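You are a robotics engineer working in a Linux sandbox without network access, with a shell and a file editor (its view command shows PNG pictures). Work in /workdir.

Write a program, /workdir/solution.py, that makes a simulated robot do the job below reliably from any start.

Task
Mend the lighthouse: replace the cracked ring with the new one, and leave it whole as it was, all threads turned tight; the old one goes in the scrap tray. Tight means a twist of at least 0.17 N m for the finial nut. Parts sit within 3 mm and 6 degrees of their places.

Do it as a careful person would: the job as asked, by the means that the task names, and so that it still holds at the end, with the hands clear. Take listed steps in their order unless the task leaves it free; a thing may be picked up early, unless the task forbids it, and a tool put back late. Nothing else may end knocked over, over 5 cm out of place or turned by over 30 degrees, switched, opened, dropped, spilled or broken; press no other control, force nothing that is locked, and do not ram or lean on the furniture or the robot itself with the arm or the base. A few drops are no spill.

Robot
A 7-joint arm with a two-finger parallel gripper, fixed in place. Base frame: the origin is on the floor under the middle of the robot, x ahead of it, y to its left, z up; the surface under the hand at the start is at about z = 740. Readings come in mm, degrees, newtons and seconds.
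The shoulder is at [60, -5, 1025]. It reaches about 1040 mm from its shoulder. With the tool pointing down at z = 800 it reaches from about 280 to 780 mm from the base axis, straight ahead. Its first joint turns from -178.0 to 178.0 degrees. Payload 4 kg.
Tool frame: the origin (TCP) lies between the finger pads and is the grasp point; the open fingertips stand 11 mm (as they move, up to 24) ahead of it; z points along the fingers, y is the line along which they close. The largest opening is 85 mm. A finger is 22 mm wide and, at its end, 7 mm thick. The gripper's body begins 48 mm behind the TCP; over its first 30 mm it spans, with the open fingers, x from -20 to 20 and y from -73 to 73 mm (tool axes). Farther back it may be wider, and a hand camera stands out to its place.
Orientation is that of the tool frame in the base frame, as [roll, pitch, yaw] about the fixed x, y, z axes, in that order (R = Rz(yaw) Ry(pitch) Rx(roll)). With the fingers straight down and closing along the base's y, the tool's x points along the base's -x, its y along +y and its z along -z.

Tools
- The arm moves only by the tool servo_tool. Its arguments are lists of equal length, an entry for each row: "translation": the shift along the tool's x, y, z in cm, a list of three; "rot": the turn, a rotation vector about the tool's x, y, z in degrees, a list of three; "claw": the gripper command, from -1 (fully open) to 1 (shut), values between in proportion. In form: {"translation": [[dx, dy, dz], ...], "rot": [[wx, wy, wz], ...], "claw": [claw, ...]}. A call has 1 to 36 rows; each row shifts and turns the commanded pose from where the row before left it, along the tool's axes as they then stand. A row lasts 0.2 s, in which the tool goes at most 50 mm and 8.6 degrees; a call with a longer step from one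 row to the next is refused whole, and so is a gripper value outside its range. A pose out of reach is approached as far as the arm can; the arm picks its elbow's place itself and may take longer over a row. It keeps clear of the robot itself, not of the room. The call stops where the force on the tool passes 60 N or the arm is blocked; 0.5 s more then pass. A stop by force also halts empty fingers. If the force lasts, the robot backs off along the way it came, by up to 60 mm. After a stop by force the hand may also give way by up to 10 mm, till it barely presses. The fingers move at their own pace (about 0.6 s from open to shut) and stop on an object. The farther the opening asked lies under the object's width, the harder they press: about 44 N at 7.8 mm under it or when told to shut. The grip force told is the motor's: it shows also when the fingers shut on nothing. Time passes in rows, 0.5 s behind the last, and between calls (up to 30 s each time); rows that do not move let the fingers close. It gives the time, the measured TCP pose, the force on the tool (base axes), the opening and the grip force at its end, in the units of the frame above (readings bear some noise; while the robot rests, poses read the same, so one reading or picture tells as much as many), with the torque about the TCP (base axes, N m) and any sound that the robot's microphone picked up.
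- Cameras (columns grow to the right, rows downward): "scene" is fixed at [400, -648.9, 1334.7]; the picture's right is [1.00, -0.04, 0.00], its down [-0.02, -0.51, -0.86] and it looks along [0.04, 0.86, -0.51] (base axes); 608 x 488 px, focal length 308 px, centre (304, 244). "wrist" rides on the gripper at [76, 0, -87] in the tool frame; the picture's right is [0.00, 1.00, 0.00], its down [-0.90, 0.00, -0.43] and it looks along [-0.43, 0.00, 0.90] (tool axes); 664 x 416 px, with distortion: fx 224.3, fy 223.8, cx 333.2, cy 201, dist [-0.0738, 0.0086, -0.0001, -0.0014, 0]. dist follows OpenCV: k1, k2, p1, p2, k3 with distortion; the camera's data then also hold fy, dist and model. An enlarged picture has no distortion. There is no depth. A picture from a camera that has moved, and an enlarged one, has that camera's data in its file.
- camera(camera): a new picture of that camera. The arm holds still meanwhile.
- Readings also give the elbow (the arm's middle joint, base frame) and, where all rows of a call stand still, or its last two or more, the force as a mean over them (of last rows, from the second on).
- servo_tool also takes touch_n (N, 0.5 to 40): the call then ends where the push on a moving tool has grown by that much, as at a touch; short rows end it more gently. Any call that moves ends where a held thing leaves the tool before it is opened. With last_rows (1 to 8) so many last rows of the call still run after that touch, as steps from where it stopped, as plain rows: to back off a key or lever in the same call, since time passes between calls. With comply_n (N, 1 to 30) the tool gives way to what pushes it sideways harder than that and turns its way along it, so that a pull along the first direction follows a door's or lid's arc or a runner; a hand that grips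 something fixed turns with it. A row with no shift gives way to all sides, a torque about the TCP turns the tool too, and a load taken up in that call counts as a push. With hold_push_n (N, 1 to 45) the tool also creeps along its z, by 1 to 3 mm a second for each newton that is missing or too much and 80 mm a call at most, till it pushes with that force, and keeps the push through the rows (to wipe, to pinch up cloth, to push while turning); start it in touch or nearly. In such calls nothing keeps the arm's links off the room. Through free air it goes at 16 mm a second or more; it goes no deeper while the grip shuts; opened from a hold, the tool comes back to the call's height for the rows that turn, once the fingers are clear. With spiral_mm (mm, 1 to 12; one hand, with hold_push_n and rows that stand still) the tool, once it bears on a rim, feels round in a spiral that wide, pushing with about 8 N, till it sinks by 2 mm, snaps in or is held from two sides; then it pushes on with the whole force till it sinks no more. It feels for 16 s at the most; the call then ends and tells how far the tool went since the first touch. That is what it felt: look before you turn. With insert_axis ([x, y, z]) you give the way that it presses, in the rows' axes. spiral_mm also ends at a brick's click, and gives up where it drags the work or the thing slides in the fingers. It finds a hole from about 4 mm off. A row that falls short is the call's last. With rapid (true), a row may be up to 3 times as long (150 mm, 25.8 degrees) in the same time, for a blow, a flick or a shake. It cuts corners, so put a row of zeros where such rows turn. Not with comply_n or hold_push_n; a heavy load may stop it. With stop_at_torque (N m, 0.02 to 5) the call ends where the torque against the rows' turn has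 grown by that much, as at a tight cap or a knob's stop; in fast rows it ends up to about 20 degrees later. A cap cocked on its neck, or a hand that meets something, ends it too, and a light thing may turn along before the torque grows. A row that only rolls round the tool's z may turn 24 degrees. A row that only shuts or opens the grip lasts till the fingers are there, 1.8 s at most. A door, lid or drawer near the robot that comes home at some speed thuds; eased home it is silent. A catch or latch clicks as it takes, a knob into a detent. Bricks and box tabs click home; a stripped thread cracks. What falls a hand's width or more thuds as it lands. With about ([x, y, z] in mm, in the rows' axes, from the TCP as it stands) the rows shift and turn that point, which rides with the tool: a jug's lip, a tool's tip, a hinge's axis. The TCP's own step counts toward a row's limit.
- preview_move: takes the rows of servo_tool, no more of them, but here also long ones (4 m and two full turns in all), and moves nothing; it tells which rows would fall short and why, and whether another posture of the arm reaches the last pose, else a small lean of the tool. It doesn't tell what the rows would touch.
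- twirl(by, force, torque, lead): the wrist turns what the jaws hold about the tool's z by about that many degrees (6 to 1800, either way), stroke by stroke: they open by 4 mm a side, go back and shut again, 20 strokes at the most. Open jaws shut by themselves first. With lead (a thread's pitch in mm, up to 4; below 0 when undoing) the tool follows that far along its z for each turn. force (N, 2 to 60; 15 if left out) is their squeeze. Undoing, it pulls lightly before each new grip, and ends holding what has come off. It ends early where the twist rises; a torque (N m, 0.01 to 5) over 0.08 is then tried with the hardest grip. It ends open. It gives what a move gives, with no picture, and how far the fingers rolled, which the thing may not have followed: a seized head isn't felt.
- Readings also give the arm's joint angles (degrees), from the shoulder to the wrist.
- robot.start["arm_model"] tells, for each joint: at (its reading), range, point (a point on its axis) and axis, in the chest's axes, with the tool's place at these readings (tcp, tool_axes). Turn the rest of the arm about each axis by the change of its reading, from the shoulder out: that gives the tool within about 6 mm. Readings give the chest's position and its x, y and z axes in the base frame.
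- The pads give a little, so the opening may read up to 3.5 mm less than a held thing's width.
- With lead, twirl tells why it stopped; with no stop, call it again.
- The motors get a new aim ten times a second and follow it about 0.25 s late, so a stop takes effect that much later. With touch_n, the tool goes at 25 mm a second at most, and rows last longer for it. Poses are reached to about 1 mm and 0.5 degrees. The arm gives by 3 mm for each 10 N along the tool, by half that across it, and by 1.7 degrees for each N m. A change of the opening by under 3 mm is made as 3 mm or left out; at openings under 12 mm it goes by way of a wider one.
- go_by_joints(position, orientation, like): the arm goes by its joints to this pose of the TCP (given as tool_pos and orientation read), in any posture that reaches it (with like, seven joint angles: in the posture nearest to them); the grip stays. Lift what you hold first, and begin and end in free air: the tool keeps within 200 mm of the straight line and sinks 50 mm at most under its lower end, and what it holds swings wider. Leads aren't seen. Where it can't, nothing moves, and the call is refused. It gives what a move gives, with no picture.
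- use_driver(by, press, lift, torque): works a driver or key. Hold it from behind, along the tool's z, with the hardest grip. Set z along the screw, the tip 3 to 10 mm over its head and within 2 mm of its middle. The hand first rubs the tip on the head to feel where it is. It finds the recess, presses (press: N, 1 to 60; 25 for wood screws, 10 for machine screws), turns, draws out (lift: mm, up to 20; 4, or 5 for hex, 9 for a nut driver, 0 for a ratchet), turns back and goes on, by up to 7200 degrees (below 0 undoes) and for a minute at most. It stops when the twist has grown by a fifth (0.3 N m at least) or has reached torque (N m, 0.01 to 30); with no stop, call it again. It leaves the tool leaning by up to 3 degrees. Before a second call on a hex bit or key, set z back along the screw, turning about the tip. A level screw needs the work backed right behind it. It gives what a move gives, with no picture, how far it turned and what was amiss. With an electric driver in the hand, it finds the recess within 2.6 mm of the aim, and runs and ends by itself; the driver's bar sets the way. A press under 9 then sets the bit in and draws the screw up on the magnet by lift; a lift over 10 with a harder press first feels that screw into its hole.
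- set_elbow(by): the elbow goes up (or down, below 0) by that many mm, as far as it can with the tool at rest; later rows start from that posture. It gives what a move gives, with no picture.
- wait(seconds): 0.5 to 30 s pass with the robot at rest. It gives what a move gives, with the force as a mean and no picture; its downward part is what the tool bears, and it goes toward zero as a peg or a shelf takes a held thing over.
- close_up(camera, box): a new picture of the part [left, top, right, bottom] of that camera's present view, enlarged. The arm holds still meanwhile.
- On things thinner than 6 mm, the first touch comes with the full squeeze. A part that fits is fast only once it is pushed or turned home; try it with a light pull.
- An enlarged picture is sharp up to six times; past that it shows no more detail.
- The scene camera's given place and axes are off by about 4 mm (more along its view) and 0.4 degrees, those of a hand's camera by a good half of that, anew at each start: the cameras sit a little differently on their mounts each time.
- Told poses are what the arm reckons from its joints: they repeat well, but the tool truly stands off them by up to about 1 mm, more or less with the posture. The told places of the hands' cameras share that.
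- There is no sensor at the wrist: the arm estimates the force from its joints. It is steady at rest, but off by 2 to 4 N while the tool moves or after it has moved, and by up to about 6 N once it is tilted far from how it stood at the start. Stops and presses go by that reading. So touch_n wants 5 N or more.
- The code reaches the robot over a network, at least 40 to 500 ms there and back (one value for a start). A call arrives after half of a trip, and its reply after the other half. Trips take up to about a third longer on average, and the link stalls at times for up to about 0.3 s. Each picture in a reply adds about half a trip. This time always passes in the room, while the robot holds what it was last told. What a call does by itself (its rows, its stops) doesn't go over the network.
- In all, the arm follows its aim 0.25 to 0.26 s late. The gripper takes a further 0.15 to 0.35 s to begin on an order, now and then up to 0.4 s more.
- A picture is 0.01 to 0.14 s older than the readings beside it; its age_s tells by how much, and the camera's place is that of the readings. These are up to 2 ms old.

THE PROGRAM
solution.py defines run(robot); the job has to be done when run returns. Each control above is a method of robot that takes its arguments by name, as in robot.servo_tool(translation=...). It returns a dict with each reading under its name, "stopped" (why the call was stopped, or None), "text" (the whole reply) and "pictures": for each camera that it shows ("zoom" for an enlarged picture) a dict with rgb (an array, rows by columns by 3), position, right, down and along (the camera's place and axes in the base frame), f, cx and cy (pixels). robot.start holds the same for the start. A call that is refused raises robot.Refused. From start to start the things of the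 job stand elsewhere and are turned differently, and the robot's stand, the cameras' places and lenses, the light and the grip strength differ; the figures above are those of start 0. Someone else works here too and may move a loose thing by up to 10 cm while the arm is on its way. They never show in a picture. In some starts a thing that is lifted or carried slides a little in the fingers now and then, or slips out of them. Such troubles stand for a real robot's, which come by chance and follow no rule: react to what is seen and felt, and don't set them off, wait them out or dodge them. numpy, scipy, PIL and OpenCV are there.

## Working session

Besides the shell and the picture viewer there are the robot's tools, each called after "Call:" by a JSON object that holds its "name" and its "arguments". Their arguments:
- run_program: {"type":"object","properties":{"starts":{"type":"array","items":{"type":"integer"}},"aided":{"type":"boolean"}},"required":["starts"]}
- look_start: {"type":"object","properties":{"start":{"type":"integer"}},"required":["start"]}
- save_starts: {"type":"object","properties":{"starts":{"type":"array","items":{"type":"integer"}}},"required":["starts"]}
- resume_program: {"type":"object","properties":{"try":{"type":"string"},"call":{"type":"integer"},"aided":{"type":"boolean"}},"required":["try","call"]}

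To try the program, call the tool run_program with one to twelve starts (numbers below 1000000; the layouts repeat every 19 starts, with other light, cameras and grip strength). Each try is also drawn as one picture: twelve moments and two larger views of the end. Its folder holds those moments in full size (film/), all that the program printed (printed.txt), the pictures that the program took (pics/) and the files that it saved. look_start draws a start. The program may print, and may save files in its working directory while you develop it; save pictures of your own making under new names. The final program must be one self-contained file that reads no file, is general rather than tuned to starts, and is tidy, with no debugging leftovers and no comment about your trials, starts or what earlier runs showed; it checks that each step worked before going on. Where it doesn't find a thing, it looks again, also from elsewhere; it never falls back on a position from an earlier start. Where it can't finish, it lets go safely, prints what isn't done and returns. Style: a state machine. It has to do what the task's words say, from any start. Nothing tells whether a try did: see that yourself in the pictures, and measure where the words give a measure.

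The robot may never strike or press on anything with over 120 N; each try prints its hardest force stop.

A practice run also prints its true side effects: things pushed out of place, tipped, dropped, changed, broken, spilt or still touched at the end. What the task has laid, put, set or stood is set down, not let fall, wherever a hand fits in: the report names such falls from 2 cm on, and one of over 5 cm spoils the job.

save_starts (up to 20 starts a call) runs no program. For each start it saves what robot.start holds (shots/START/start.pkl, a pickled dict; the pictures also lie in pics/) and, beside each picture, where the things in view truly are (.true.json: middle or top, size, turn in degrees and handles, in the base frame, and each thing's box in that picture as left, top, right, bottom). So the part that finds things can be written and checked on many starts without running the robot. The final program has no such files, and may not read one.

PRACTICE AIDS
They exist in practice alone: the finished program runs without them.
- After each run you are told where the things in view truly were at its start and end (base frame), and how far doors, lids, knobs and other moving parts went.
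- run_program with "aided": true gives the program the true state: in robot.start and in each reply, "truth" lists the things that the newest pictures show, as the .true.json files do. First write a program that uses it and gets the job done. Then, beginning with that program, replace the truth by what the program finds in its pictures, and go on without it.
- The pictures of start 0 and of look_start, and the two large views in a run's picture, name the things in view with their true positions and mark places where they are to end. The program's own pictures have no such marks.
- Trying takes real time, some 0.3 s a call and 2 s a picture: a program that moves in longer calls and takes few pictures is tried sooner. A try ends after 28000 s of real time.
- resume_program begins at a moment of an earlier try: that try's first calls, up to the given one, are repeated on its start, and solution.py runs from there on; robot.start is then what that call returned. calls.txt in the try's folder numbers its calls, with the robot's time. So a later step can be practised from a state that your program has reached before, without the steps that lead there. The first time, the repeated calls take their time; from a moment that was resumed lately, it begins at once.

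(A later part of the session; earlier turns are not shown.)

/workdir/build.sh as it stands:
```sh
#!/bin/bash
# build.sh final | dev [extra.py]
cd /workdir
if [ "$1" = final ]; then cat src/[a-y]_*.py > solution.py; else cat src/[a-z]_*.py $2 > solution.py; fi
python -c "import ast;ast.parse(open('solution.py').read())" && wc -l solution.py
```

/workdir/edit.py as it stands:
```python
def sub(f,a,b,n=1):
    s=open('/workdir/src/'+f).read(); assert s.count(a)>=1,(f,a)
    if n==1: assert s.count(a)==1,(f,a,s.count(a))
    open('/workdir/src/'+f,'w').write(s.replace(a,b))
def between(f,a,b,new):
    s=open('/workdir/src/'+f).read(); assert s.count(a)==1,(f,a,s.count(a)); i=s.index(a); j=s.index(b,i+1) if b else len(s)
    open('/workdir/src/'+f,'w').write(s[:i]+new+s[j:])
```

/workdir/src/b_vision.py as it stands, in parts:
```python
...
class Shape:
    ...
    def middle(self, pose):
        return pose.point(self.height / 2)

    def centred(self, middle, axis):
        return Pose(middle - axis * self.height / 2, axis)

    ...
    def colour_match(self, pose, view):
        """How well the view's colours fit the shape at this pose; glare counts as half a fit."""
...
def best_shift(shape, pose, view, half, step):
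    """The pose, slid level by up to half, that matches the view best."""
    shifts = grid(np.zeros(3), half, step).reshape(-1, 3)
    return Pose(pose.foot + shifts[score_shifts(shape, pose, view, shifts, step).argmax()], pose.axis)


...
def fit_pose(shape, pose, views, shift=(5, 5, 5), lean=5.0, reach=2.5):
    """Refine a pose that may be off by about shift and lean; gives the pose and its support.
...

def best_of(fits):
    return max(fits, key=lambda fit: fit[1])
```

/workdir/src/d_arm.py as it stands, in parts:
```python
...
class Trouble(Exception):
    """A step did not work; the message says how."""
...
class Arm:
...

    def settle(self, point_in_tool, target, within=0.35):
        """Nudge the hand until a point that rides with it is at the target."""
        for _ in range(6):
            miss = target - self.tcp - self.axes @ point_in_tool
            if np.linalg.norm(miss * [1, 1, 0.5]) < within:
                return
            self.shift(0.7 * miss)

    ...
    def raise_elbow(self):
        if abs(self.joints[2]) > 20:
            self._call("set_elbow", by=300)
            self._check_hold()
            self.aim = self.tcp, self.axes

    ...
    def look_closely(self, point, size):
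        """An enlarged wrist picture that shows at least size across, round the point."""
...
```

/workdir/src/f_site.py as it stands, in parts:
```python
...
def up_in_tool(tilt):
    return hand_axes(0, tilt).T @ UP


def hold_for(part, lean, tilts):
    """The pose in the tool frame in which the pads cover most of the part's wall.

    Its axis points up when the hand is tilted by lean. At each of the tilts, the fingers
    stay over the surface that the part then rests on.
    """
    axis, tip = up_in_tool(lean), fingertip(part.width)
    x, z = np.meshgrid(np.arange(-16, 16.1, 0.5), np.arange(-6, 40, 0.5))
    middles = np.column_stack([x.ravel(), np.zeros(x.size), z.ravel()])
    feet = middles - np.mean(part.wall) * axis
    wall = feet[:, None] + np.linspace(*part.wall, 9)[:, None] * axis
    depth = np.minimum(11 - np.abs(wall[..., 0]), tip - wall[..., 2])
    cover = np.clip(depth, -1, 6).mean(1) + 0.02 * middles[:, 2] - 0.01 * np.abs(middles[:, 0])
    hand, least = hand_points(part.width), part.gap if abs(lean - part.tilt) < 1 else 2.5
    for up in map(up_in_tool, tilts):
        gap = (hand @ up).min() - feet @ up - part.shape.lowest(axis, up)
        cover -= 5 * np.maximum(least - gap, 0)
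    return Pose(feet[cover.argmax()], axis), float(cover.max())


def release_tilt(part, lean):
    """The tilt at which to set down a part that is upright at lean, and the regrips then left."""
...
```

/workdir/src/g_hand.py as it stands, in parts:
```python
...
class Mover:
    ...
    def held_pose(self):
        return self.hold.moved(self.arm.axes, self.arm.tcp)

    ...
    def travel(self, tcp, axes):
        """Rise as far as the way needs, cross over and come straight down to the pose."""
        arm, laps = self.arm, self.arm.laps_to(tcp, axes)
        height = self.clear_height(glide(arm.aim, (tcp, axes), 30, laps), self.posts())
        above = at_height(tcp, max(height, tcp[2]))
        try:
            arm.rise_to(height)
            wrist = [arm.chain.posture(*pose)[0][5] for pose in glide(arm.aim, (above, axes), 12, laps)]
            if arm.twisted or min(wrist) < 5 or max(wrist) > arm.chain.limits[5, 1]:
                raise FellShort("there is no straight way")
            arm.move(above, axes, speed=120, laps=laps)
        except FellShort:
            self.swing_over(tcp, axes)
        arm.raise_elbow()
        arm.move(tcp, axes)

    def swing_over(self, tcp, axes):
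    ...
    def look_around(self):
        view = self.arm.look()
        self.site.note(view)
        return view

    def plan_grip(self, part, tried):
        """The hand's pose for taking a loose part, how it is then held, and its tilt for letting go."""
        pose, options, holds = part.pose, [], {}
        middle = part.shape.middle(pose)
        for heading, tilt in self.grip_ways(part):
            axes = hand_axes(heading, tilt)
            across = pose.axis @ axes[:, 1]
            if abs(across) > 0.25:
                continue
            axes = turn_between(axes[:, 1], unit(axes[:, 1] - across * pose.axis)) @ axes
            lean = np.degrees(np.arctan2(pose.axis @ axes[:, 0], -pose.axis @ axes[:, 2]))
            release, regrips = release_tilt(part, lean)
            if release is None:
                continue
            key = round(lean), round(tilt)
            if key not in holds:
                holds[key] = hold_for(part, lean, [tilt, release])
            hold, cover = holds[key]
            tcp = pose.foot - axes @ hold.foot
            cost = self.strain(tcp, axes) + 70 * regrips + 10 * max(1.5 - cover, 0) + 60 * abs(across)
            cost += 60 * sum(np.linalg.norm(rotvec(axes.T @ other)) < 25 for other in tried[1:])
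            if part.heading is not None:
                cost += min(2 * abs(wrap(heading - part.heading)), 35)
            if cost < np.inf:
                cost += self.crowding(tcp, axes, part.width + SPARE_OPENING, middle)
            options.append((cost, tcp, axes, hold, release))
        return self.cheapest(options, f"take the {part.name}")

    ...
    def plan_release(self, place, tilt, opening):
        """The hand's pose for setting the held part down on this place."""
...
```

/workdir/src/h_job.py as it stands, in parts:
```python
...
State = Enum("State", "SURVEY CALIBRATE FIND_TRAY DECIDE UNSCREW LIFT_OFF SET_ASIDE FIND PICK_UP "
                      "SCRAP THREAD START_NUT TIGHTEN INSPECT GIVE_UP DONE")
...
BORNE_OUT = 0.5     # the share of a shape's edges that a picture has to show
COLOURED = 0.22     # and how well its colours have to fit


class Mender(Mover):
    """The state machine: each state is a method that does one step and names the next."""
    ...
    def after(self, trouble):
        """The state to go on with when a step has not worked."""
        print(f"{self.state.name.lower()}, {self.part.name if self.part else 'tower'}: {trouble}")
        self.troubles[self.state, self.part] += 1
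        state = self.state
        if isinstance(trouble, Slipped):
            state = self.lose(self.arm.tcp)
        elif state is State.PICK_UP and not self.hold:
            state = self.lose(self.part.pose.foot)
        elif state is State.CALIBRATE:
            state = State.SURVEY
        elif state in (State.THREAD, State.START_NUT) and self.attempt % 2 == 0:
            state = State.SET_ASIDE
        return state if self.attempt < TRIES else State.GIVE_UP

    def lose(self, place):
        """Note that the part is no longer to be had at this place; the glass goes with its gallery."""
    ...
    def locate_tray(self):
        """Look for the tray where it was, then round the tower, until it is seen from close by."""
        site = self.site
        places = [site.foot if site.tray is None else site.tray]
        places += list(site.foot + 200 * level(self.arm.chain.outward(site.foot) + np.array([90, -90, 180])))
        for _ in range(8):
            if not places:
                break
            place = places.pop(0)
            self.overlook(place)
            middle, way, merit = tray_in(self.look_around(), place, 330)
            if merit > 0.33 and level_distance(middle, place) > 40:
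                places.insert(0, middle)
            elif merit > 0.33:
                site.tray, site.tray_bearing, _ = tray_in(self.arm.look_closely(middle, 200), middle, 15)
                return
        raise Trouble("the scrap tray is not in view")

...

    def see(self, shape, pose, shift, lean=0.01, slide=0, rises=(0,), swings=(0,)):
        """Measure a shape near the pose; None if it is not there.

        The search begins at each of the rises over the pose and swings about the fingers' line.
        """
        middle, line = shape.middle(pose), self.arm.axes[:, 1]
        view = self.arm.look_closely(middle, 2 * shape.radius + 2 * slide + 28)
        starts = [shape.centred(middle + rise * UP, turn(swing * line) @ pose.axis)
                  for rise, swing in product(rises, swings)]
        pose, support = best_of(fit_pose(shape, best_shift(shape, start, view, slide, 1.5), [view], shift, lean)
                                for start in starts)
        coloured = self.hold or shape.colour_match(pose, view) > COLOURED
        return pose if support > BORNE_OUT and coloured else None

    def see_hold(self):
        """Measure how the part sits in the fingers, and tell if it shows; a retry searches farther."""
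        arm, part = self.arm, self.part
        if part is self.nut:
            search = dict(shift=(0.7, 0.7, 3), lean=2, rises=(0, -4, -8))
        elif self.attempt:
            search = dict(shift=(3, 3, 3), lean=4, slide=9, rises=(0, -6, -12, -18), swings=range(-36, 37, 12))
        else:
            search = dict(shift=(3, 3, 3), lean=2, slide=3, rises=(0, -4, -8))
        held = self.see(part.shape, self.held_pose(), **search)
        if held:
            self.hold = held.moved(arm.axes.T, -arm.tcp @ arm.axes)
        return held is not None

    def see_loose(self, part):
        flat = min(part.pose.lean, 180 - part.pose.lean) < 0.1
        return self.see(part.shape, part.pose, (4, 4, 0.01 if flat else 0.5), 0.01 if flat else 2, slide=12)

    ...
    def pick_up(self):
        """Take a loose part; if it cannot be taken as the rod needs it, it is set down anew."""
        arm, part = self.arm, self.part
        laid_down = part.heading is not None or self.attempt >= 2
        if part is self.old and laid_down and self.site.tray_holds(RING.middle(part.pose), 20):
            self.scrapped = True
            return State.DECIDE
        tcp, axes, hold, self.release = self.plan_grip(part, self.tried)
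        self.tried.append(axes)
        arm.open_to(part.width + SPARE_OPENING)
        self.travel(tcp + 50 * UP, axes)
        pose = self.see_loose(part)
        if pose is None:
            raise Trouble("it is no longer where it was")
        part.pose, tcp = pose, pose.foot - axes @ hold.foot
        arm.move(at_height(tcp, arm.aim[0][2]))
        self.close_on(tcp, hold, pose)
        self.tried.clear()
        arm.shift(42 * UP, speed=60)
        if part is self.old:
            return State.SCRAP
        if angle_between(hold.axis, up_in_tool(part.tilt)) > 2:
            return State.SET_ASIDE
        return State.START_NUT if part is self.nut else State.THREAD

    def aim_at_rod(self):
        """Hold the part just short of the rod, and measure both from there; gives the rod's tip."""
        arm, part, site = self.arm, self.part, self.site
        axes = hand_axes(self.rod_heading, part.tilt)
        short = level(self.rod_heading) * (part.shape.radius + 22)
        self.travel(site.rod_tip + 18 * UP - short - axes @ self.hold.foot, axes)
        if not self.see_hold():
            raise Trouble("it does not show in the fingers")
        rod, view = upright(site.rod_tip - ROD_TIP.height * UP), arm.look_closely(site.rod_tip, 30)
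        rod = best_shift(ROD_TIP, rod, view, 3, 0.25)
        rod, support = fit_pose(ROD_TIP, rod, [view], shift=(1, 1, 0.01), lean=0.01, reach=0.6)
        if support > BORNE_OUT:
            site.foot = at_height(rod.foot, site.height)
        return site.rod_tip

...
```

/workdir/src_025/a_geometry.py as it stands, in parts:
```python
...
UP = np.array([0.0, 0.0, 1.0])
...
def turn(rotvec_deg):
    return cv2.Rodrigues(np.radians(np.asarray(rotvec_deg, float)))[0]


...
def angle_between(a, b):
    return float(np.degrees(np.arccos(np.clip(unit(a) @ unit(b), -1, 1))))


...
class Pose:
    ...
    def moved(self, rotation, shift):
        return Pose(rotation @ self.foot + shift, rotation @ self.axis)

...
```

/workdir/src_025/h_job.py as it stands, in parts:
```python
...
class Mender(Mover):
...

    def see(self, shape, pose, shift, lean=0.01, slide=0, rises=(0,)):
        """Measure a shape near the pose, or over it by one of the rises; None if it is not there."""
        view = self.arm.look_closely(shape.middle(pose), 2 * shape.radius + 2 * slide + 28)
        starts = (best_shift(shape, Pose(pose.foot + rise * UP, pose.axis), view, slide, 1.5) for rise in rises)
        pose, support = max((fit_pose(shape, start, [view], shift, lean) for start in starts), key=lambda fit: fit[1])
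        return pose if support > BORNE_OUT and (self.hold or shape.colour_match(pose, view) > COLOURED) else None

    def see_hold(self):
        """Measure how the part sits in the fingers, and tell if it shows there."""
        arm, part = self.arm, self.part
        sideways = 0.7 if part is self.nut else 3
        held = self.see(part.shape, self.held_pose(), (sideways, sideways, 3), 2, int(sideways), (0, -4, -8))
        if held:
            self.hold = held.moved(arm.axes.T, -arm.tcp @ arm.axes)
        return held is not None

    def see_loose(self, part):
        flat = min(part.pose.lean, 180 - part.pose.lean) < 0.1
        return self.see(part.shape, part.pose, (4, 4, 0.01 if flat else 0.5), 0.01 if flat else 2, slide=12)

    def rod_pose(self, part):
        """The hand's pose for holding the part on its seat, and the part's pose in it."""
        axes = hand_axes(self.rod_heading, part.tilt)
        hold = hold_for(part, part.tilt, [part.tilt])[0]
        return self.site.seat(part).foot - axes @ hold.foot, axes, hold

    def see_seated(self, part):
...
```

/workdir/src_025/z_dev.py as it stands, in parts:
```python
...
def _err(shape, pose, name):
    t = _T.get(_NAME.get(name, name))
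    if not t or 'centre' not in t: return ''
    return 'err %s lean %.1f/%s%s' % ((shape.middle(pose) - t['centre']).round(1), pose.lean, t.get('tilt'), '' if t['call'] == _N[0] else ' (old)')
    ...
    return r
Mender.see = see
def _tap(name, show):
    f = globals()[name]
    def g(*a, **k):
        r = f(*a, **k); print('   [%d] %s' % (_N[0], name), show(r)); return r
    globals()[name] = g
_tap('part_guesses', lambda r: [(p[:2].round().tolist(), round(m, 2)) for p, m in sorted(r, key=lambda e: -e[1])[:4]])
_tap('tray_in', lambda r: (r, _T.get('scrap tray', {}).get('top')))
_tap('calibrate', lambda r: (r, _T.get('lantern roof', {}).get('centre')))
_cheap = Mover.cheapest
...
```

```bash
cd /workdir && python - <<'E'
from edit import *
sub('b_vision.py','''def best_of(fits):
    return max(fits, key=lambda fit: fit[1])
''','''def best_of(fits):
    return max(fits, key=lambda fit: fit[1])


def fit_near(shape, pose, view, shift, lean=0.01, slide=0, rises=(0,), swings=(0,)):
    """The best fit from starts that are slid, raised, and swung about the picture's rows."""
    starts = [shape.centred(shape.middle(pose) + rise * UP, turn(swing * view.axes[:, 0]) @ pose.axis)
              for rise, swing in product(rises, swings)]
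    return best_of(fit_pose(shape, best_shift(shape, start, view, slide, 1.5), [view], shift, lean)
                   for start in starts)
''')
f='h_job.py'
between(f,"    def see(self, shape, pose, shift","    def see_loose(",'''    def see(self, shape, pose, shift, lean=0.01, slide=0, rises=(0,)):
        """Measure a shape near the pose, or over it by one of the rises; None if it is not there."""
        view = self.arm.look_closely(shape.middle(pose), 2 * shape.radius + 2 * slide + 28)
        pose, support = fit_near(shape, pose, view, shift, lean, slide, rises)
        return pose if support > BORNE_OUT and shape.colour_match(pose, view) > COLOURED else None

    def see_hold(self):
        """Measure how the part sits in the fingers, where it may have slid or swung; tell if it shows."""
        arm, part, pose = self.arm, self.part, self.held_pose()
        view = arm.look_closely(part.shape.middle(pose), part.width + 34)
        sideways = 0.7 if part is self.nut else 3
        fits = [fit_near(part.shape, pose, view, (sideways, sideways, 3), 2, int(sideways), (0, -4, -8))]
        if fits[0][1] < 0.7 and part is not self.nut:
            fits.append(fit_near(part.shape, pose, view, (3, 3, 3), 4, 9, (0, -6, -12, -18), range(-36, 37, 12)))
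        pose, support = best_of(fits)
        if support > BORNE_OUT:
            self.hold = pose.moved(arm.axes.T, -arm.tcp @ arm.axes)
            release, _ = release_tilt(part, upright_at(self.hold.axis))
            self.release = self.release if release is None else release
        return support > BORNE_OUT

    def askew(self):
        """How far the held part is turned from the way that the rod needs it."""
        return angle_between(self.hold.axis, up_in_tool(self.part.tilt))

''')
sub(f,"""        elif state in (State.THREAD, State.START_NUT) and self.attempt % 2 == 0:
""","""        elif state in (State.THREAD, State.START_NUT) and self.hold and (
                self.attempt % 2 == 0 or self.askew() > MOST_ASKEW):
""")
sub(f,"""        elif state in (State.THREAD, State.START_NUT) and self.hold and (
                self.attempt % 2 == 0 or self.askew() > MOST_ASKEW):
            state = State.SET_ASIDE
""","""        elif state in (State.THREAD, State.START_NUT) and not self.hold:
            state = self.lose(self.site.foot)
        elif state in (State.THREAD, State.START_NUT) and (self.attempt % 2 == 0 or self.askew() > MOST_ASKEW):
            state = State.SET_ASIDE
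""")
sub(f,"COLOURED = 0.22     # and how well its colours have to fit\n","COLOURED = 0.22     # and how well its colours have to fit\nMOST_ASKEW = 10.0   # a part that has swung farther in the fingers is set down and taken anew\n")
sub(f,"""            raise Trouble("it does not show in the fingers")
""","""            raise Trouble("it does not show in the fingers")
        if self.askew() > MOST_ASKEW:
            raise Trouble("it has swung in the fingers")
""")
sub(f,"        if angle_between(hold.axis, up_in_tool(part.tilt)) > 2:\n","        if self.askew() > 2:\n")
sub(f,"""        arm, part = self.arm, self.part
        tcp, axes = self.plan_release(place, self.release, opening)
""","""        arm, part = self.arm, self.part
        if self.attempt:
            self.see_hold()
        tcp, axes = self.plan_release(place, self.release, opening)
""")
sub(f,"""            self.look_around()
            self.see_hold()
""","""            self.look_around()
""")
sub('f_site.py','''def hold_for(part''','''def upright_at(axis_in_tool):
    """The tilt of the hand at which this axis points up."""
    return float(np.degrees(np.arctan2(axis_in_tool[0], -axis_in_tool[2])))


def hold_for(part''')
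sub('g_hand.py',"lean = np.degrees(np.arctan2(pose.axis @ axes[:, 0], -pose.axis @ axes[:, 2]))","lean = upright_at(pose.axis @ axes)")
sub('g_hand.py',"""        arm.raise_elbow()
""","""        arm.raise_elbow()
        arm.trim_aim()
""")
sub('d_arm.py','''    def settle(self''','''    def trim_aim(self):
        """In free air: go on from the measured place, if touches have left the aim away from it."""
        if np.linalg.norm(self.aim[0] - self.tcp) > 1.5:
            self.aim = self.tcp, self.aim[1]

    def settle(self''')
E
awk 'length>110 {print FILENAME": "FNR": "length": "$0}' src/[a-h]_*.py; sed -n 36,66p src/h_job.py; grep -h "see finial nut" runs/026_*/log.txt | awk '{print $7}' | sort -n | head -5
```

```text
src/h_job.py: 54: 111:         elif state in (State.THREAD, State.START_NUT) and (self.attempt % 2 == 0 or self.askew() > MOST_ASKEW):
src/h_job.py: 169: 113:             fits.append(fit_near(part.shape, pose, view, (3, 3, 3), 4, 9, (0, -6, -12, -18), range(-36, 37, 12)))

    @property
    def attempt(self):
        return self.troubles[self.state, self.part]

    def after(self, trouble):
        """The state to go on with when a step has not worked."""
        print(f"{self.state.name.lower()}, {self.part.name if self.part else 'tower'}: {trouble}")
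        self.troubles[self.state, self.part] += 1
        state = self.state
        if isinstance(trouble, Slipped):
            state = self.lose(self.arm.tcp)
        elif state is State.PICK_UP and not self.hold:
            state = self.lose(self.part.pose.foot)
        elif state is State.CALIBRATE:
            state = State.SURVEY
        elif state in (State.THREAD, State.START_NUT) and not self.hold:
            state = self.lose(self.site.foot)
        elif state in (State.THREAD, State.START_NUT) and (self.attempt % 2 == 0 or self.askew() > MOST_ASKEW):
            state = State.SET_ASIDE
        return state if self.attempt < TRIES else State.GIVE_UP

    def lose(self, place):
        """Note that the part is no longer to be had at this place; the glass goes with its gallery."""
        self.leave_stack()
        self.hold = self.part.pose = self.part.heading = None
        self.part.lost_at = place
        if self.part is self.gallery:
            self.glass.lost_at = place
        return State.FIND

0.92
0.93
0.93
0.94
0.94
```

```bash
cd /workdir && python - <<'E'
from edit import *
f='h_job.py'
between(f,"        state = self.state\n        if isinstance(trouble, Slipped)","        return state if self.attempt","""        state, at_rod = self.state, self.state in (State.THREAD, State.START_NUT)
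        if isinstance(trouble, Slipped):
            state = self.lose(self.arm.tcp)
        elif (at_rod or state in (State.PICK_UP, State.SET_ASIDE, State.SCRAP)) and not self.hold:
            state = self.lose(self.part.pose.foot)
        elif state is State.PICK_UP or (at_rod and (self.attempt % 2 == 0 or self.askew() > MOST_ASKEW)):
            state = State.SET_ASIDE
        elif state is State.CALIBRATE:
            state = State.SURVEY
""")
between(f,"        arm, part, pose = self.arm, self.part, self.held_pose()\n","        if support > BORNE_OUT:\n            self.hold = pose","""        arm, part, expected = self.arm, self.part, self.held_pose()
        view = arm.look_closely(part.shape.middle(expected), part.width + 34)
        play = 0.7 if part is self.nut else 3
        pose, support = fit_near(part.shape, expected, view, (play, play, 3), 2, int(play), (0, -4, -8))
        if support < 0.7 and part is not self.nut:
            swung = fit_near(part.shape, expected, view, (3, 3, 3), 4, 9, (0, -6, -12, -18), range(-36, 37, 12))
            pose, support = best_of([(pose, support), swung])
""")
sub(f,"""            swung = fit_near(part.shape, expected, view, (3, 3, 3), 4, 9, (0, -6, -12, -18), range(-36, 37, 12))
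""","""            swung = fit_near(part.shape, expected, view, shift=(3, 3, 3), lean=4, slide=9,
                             rises=(0, -6, -12, -18), swings=range(-36, 37, 12))
""")
# dev wrapper: log the in-hand measurement too
sub('z_dev.py',"Mender.see = see\n","""Mender.see = see
_see_hold = Mender.see_hold
def see_hold(m):
    pose = m.held_pose(); _quiet[0] = 1; _L.clear(); r = _see_hold(m); _quiet[0] = 0
    p, s, v = max(_L, key=lambda e: e[1])
    print('   [%d] hold %s %s sup %.2f fits %d foot %s moved %s %s' % (_N[0], m.part.name, 'ok' if r else 'NO', s, len(_L), p.foot, p.foot - pose.foot, _err(m.part.shape, p, m.part.name)))
    return r
Mender.see_hold = see_hold
""")
E
awk 'length>110 {print FILENAME": "FNR": "length": "$0}' src/[a-h]_*.py
cat > /tmp/r.py <<'E'
RESUME=[('026_start125',141)]
_c=[0]
def HOOK(m,name):
    if name=='pick_up': return State.DONE
E
./build.sh dev /tmp/r.py
```

```text
1907 solution.py
```

Call:
{"name": "resume_program", "arguments": {"try": "026_start125", "call": 141, "aided": true}}

```text
start 125: the program ran to its end; ended at 491 s after 57 calls; force stops 0; side effects: none; picture: runs/029_start125/film.png
truly, at the start (base frame, mm): tower foot middle [550.0, 166.0, 783.0], turned -90.0 degrees; wide band middle [550.0, 166.0, 809.0], turned -90.0 degrees; ring middle [631.0, -45.0, 753.0], turned 168.0 degrees; narrow band middle [550.0, 166.0, 861.0], turned -90.0 degrees; lamp gallery middle [550.0, 166.0, 889.0], turned -90.0 degrees; lantern glass middle [550.0, 166.0, 897.0], turned -90.0 degrees; lantern roof middle [550.0, 166.0, 920.0], turned -90.0 degrees; finial nut middle [550.0, 166.0, 942.0], turned -90.0 degrees; cracked ring middle [550.0, 166.0, 835.0], turned -90.0 degrees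; scrap tray top [605.0, 376.0, 744.0], turned -63.0 degrees
truly, at the end (base frame, mm): tower foot middle [549.0, 166.0, 783.0], turned -90.0 degrees; wide band middle [550.0, 166.0, 809.0], turned -90.0 degrees; ring middle [631.0, -45.0, 753.0], turned 168.0 degrees; narrow band middle [420.0, 106.0, 753.0], turned -64.0 degrees; lamp gallery middle [521.0, -34.0, 755.0], turned -88.0 degrees; lantern glass middle [521.0, -34.0, 763.0], turned -88.0 degrees; lantern roof middle [395.0, 266.0, 750.0], turned -65.0 degrees; finial nut middle [394.0, 171.0, 752.0], turned 7.0 degrees; cracked ring middle [604.0, 375.0, 757.0], turned -89.0 degrees; scrap tray top [605.0, 376.0, 744.0], turned -63.0 degrees; scrap tray middle [605.0, 376.0, 751.0], turned -63.0 degrees; rock base middle [550.0, 150.0, 839.0], turned -90.0 degrees
set_aside, narrow band: something is in the way
lift_off, cracked ring: it slipped out of the fingers
END t=489.7 calls 198
```

```bash
cd /workdir && cut -c1-200 runs/029_start125/log.txt; grep -h -B3 -A3 "slipped" runs/026_*/log.txt | grep -E "left the tool|slipped|==" | cut -c1-170
```

```text
== [141] t=410.5 set_aside narrow band  stack 1
   plan set the narrow band down cost 4 (array([438.65, 362.09, 768.71]), 'heading 135 tilt 39')
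      [145] servo_tool t=418.1 tcp [438.7, 361.8, 796.9] w 41.3 F [1.4, -2.1, 0.7]: stopped in row 6: the force on the tool changed by as much as was aske
      [146] servo_tool t=419.3 tcp [438.7, 361.8, 796.7] w 41.3 F [1.3, -1.4, 0.6]: stopped in row 3: the force on the tool changed by as much as was aske
set_aside, narrow band: something is in the way
== [147] t=420.7 set_aside narrow band  stack 1
   [149] hold narrow band ok sup 1.00 fits 31 foot [443.13 358.   794.9 ] moved [  8.54  -7.42 -18.42] err [-0.6  0.2 -1.7] lean 28.9/29
   plan set the narrow band down cost 46 (array([422.16,  95.92, 792.  ]), 'heading 106 tilt 55')
      [154] servo_tool t=432.4 tcp [423.1, 93.9, 786.2] w 41.3 F [0.6, -1.6, 1.0]: stopped in row 16: the force on the tool changed by as much as was ask
   [157] see narrow band ok sup 0.99 col 1.00 foot [419.39 106.76 740.04] moved [-1.27  2.7  -0.  ] err [-0.6  0.8  0. ] lean 0.0/0
== [158] t=435.2 lift_off cracked ring  stack 1
   [163] see cracked ring ok sup 1.00 col 0.88 foot [550.37 166.85 824.04] moved [0.69 0.72 2.  ] err [-0.6 -0.1  2. ] lean 0.0/0
      [170] servo_tool t=450.9 tcp [548.8, 161.0, 889.9] w 38.4 F [0.0, -0.9, 0.0]: stopped in row 9: the held thing left the tool; the commanded pose is 
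lift_off, cracked ring: it slipped out of the fingers
== [170] t=450.9 find cracked ring  stack 0
   [175] see cracked ring ok sup 1.00 col 0.95 foot [549.01 166.1  826.11] moved [-0.67 -0.03  4.07] err [-1.   0.   4.1] lean 0.4/0
== [175] t=454.8 lift_off cracked ring  stack 1
   [179] see cracked ring ok sup 1.00 col 0.86 foot [549.45 165.89 824.32] moved [-0.22 -0.23  2.28] err [-0.5 -0.1  2.3] lean 0.0/0
== [183] t=468.5 scrap cracked ring  stack 0
   [186] tray_in ((array([604.68, 376.12, 740.04]), np.float64(25.0), 0.8243188261985779), None)
   [187] tray_in ((array([604.68, 376.12, 740.04]), np.float64(25.0), 0.828218936920166), None)
   plan set the cracked ring down cost 88 (array([603.18, 370.64, 771.5 ]), 'heading 75 tilt 39')
      [191] servo_tool t=482.4 tcp [603.5, 370.1, 772.0] w 48.3 F [-1.0, -2.6, 1.5]: stopped in row 16: the force on the tool changed by as much as was ask
   [194] see cracked ring ok sup 0.76 col 1.00 foot [603.43 376.23 744.04] moved [-1.53  0.63  0.  ] err [-0.6  1.2  0. ] lean 0.0/0
   [197] tray_in ((array([604.68, 376.12, 740.04]), np.float64(25.0), 0.723387598991394), None)
   [198] tray_in ((array([604.68, 376.12, 740.04]), np.float64(25.0), 0.7340221405029297), None)
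== [198] t=489.7 pick_up new ring  stack 0
END t=489.7 calls 198
== [214] t=556.2 thread narrow band  stack 1
      [215] servo_tool t=557.6 tcp [626.4, 10.2, 925.1] w 34.0 F [0.4, 2.6, 1.9]: heard: thud / stopped in row 5: the held thing left the tool; the commanded pose is 
thread, narrow band: it slipped out of the fingers
== [215] t=557.6 find narrow band  stack 1
== [236] t=586.5 pick_up lamp gallery  stack 2
pick_up, lamp gallery: it slipped out of the fingers
== [246] t=603.1 find lamp gallery  stack 2
== [175] t=457.6 lift_off cracked ring  stack 1
      [186] servo_tool t=473.2 tcp [549.6, 160.7, 890.3] w 39.7 F [0.2, -1.9, -1.3]: stopped in row 9: the held thing left the tool; the commanded pose is 
lift_off, cracked ring: it slipped out of the fingers
== [186] t=473.2 find cracked ring  stack 0
== [191] t=477.3 lift_off cracked ring  stack 1
      [109] servo_tool t=428.9 tcp [396.9, 305.4, 815.7] w 33.6 F [2.5, -0.8, 2.3]: stopped in row 6: the held thing left the tool; the commanded pose is 
set_aside, lantern roof: it slipped out of the fingers
== [109] t=428.9 find lantern roof  stack 4
== [196] t=606.8 thread new ring  stack 0
      [197] servo_tool t=608.6 tcp [502.8, -14.7, 931.2] w 36.8 F [1.5, 0.6, -1.2]: heard: thud / stopped in row 5: the held thing left the tool; the commanded pose is 
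thread, new ring: it slipped out of the fingers
== [197] t=608.6 find new ring  stack 0
== [261] t=737.8 thread new ring  stack 0
      [262] servo_tool t=739.4 tcp [431.3, 11.6, 918.7] w 38.4 F [0.3, 1.2, -2.0]: stopped in row 4: the held thing left the tool; the commanded pose is 
thread, new ring: it slipped out of the fingers
== [262] t=739.4 find new ring  stack 0
      [213] servo_tool t=591.8 tcp [440.4, 71.6, 811.6] w 33.5 F [-1.6, 0.2, 1.9]: stopped in row 4: the held thing left the tool; the commanded pose is 
pick_up, narrow band: it slipped out of the fingers
== [213] t=591.8 find narrow band  stack 1
```

```bash
cd /workdir && ./build.sh final && cp -r src src_030 && grep -n -i -E "truth|pickle|open\(|start ?[0-9]|debug|trial|todo" solution.py; python - <<'E'
import ast,re
s=open('/workdir/solution.py').read(); t=ast.parse(s)
names=[n.name for n in ast.walk(t) if isinstance(n,(ast.FunctionDef,ast.ClassDef))]
names+=[x.id for n in t.body if isinstance(n,ast.Assign) for tg in n.targets for x in ast.walk(tg) if isinstance(x,ast.Name)]
names+=[a.asname or a.name for n in t.body if isinstance(n,(ast.Import,ast.ImportFrom)) for a in n.names]
print('used once:',[n for n in names if len(re.findall(r'\b'+n+r'\b',s))<2 and n.upper() not in s])
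import builtins,symtable
def walk(tab,g):
    for sym in tab.get_symbols():
        if sym.is_global() and sym.is_referenced() and sym.get_name() not in g and not hasattr(builtins,sym.get_name()): print('undefined',sym.get_name(),tab.get_name())
    for c in tab.get_children(): walk(c,g)
top=symtable.symtable(s,'s','exec'); walk(top,{x.get_name() for x in top.get_symbols() if x.is_assigned() or x.is_imported() or x.is_namespace()})
for f in ast.walk(t):
    if isinstance(f,ast.FunctionDef):
        st={n.id for n in ast.walk(f) if isinstance(n,ast.Name) and isinstance(n.ctx,ast.Store)}; ld={n.id for n in ast.walk(f) if isinstance(n,ast.Name) and isinstance(n.ctx,ast.Load)}
        u=(st|{a.arg for a in f.args.args})-ld-{'_','self'}
        if u: print('unused',f.name,u)
E
```

```text
1782 solution.py
440:        def misses(trial):
441:            new, new_views = place(trial)
used once: []
unused locate_tray {'way'}
unused reach_nut {'hold'}
```

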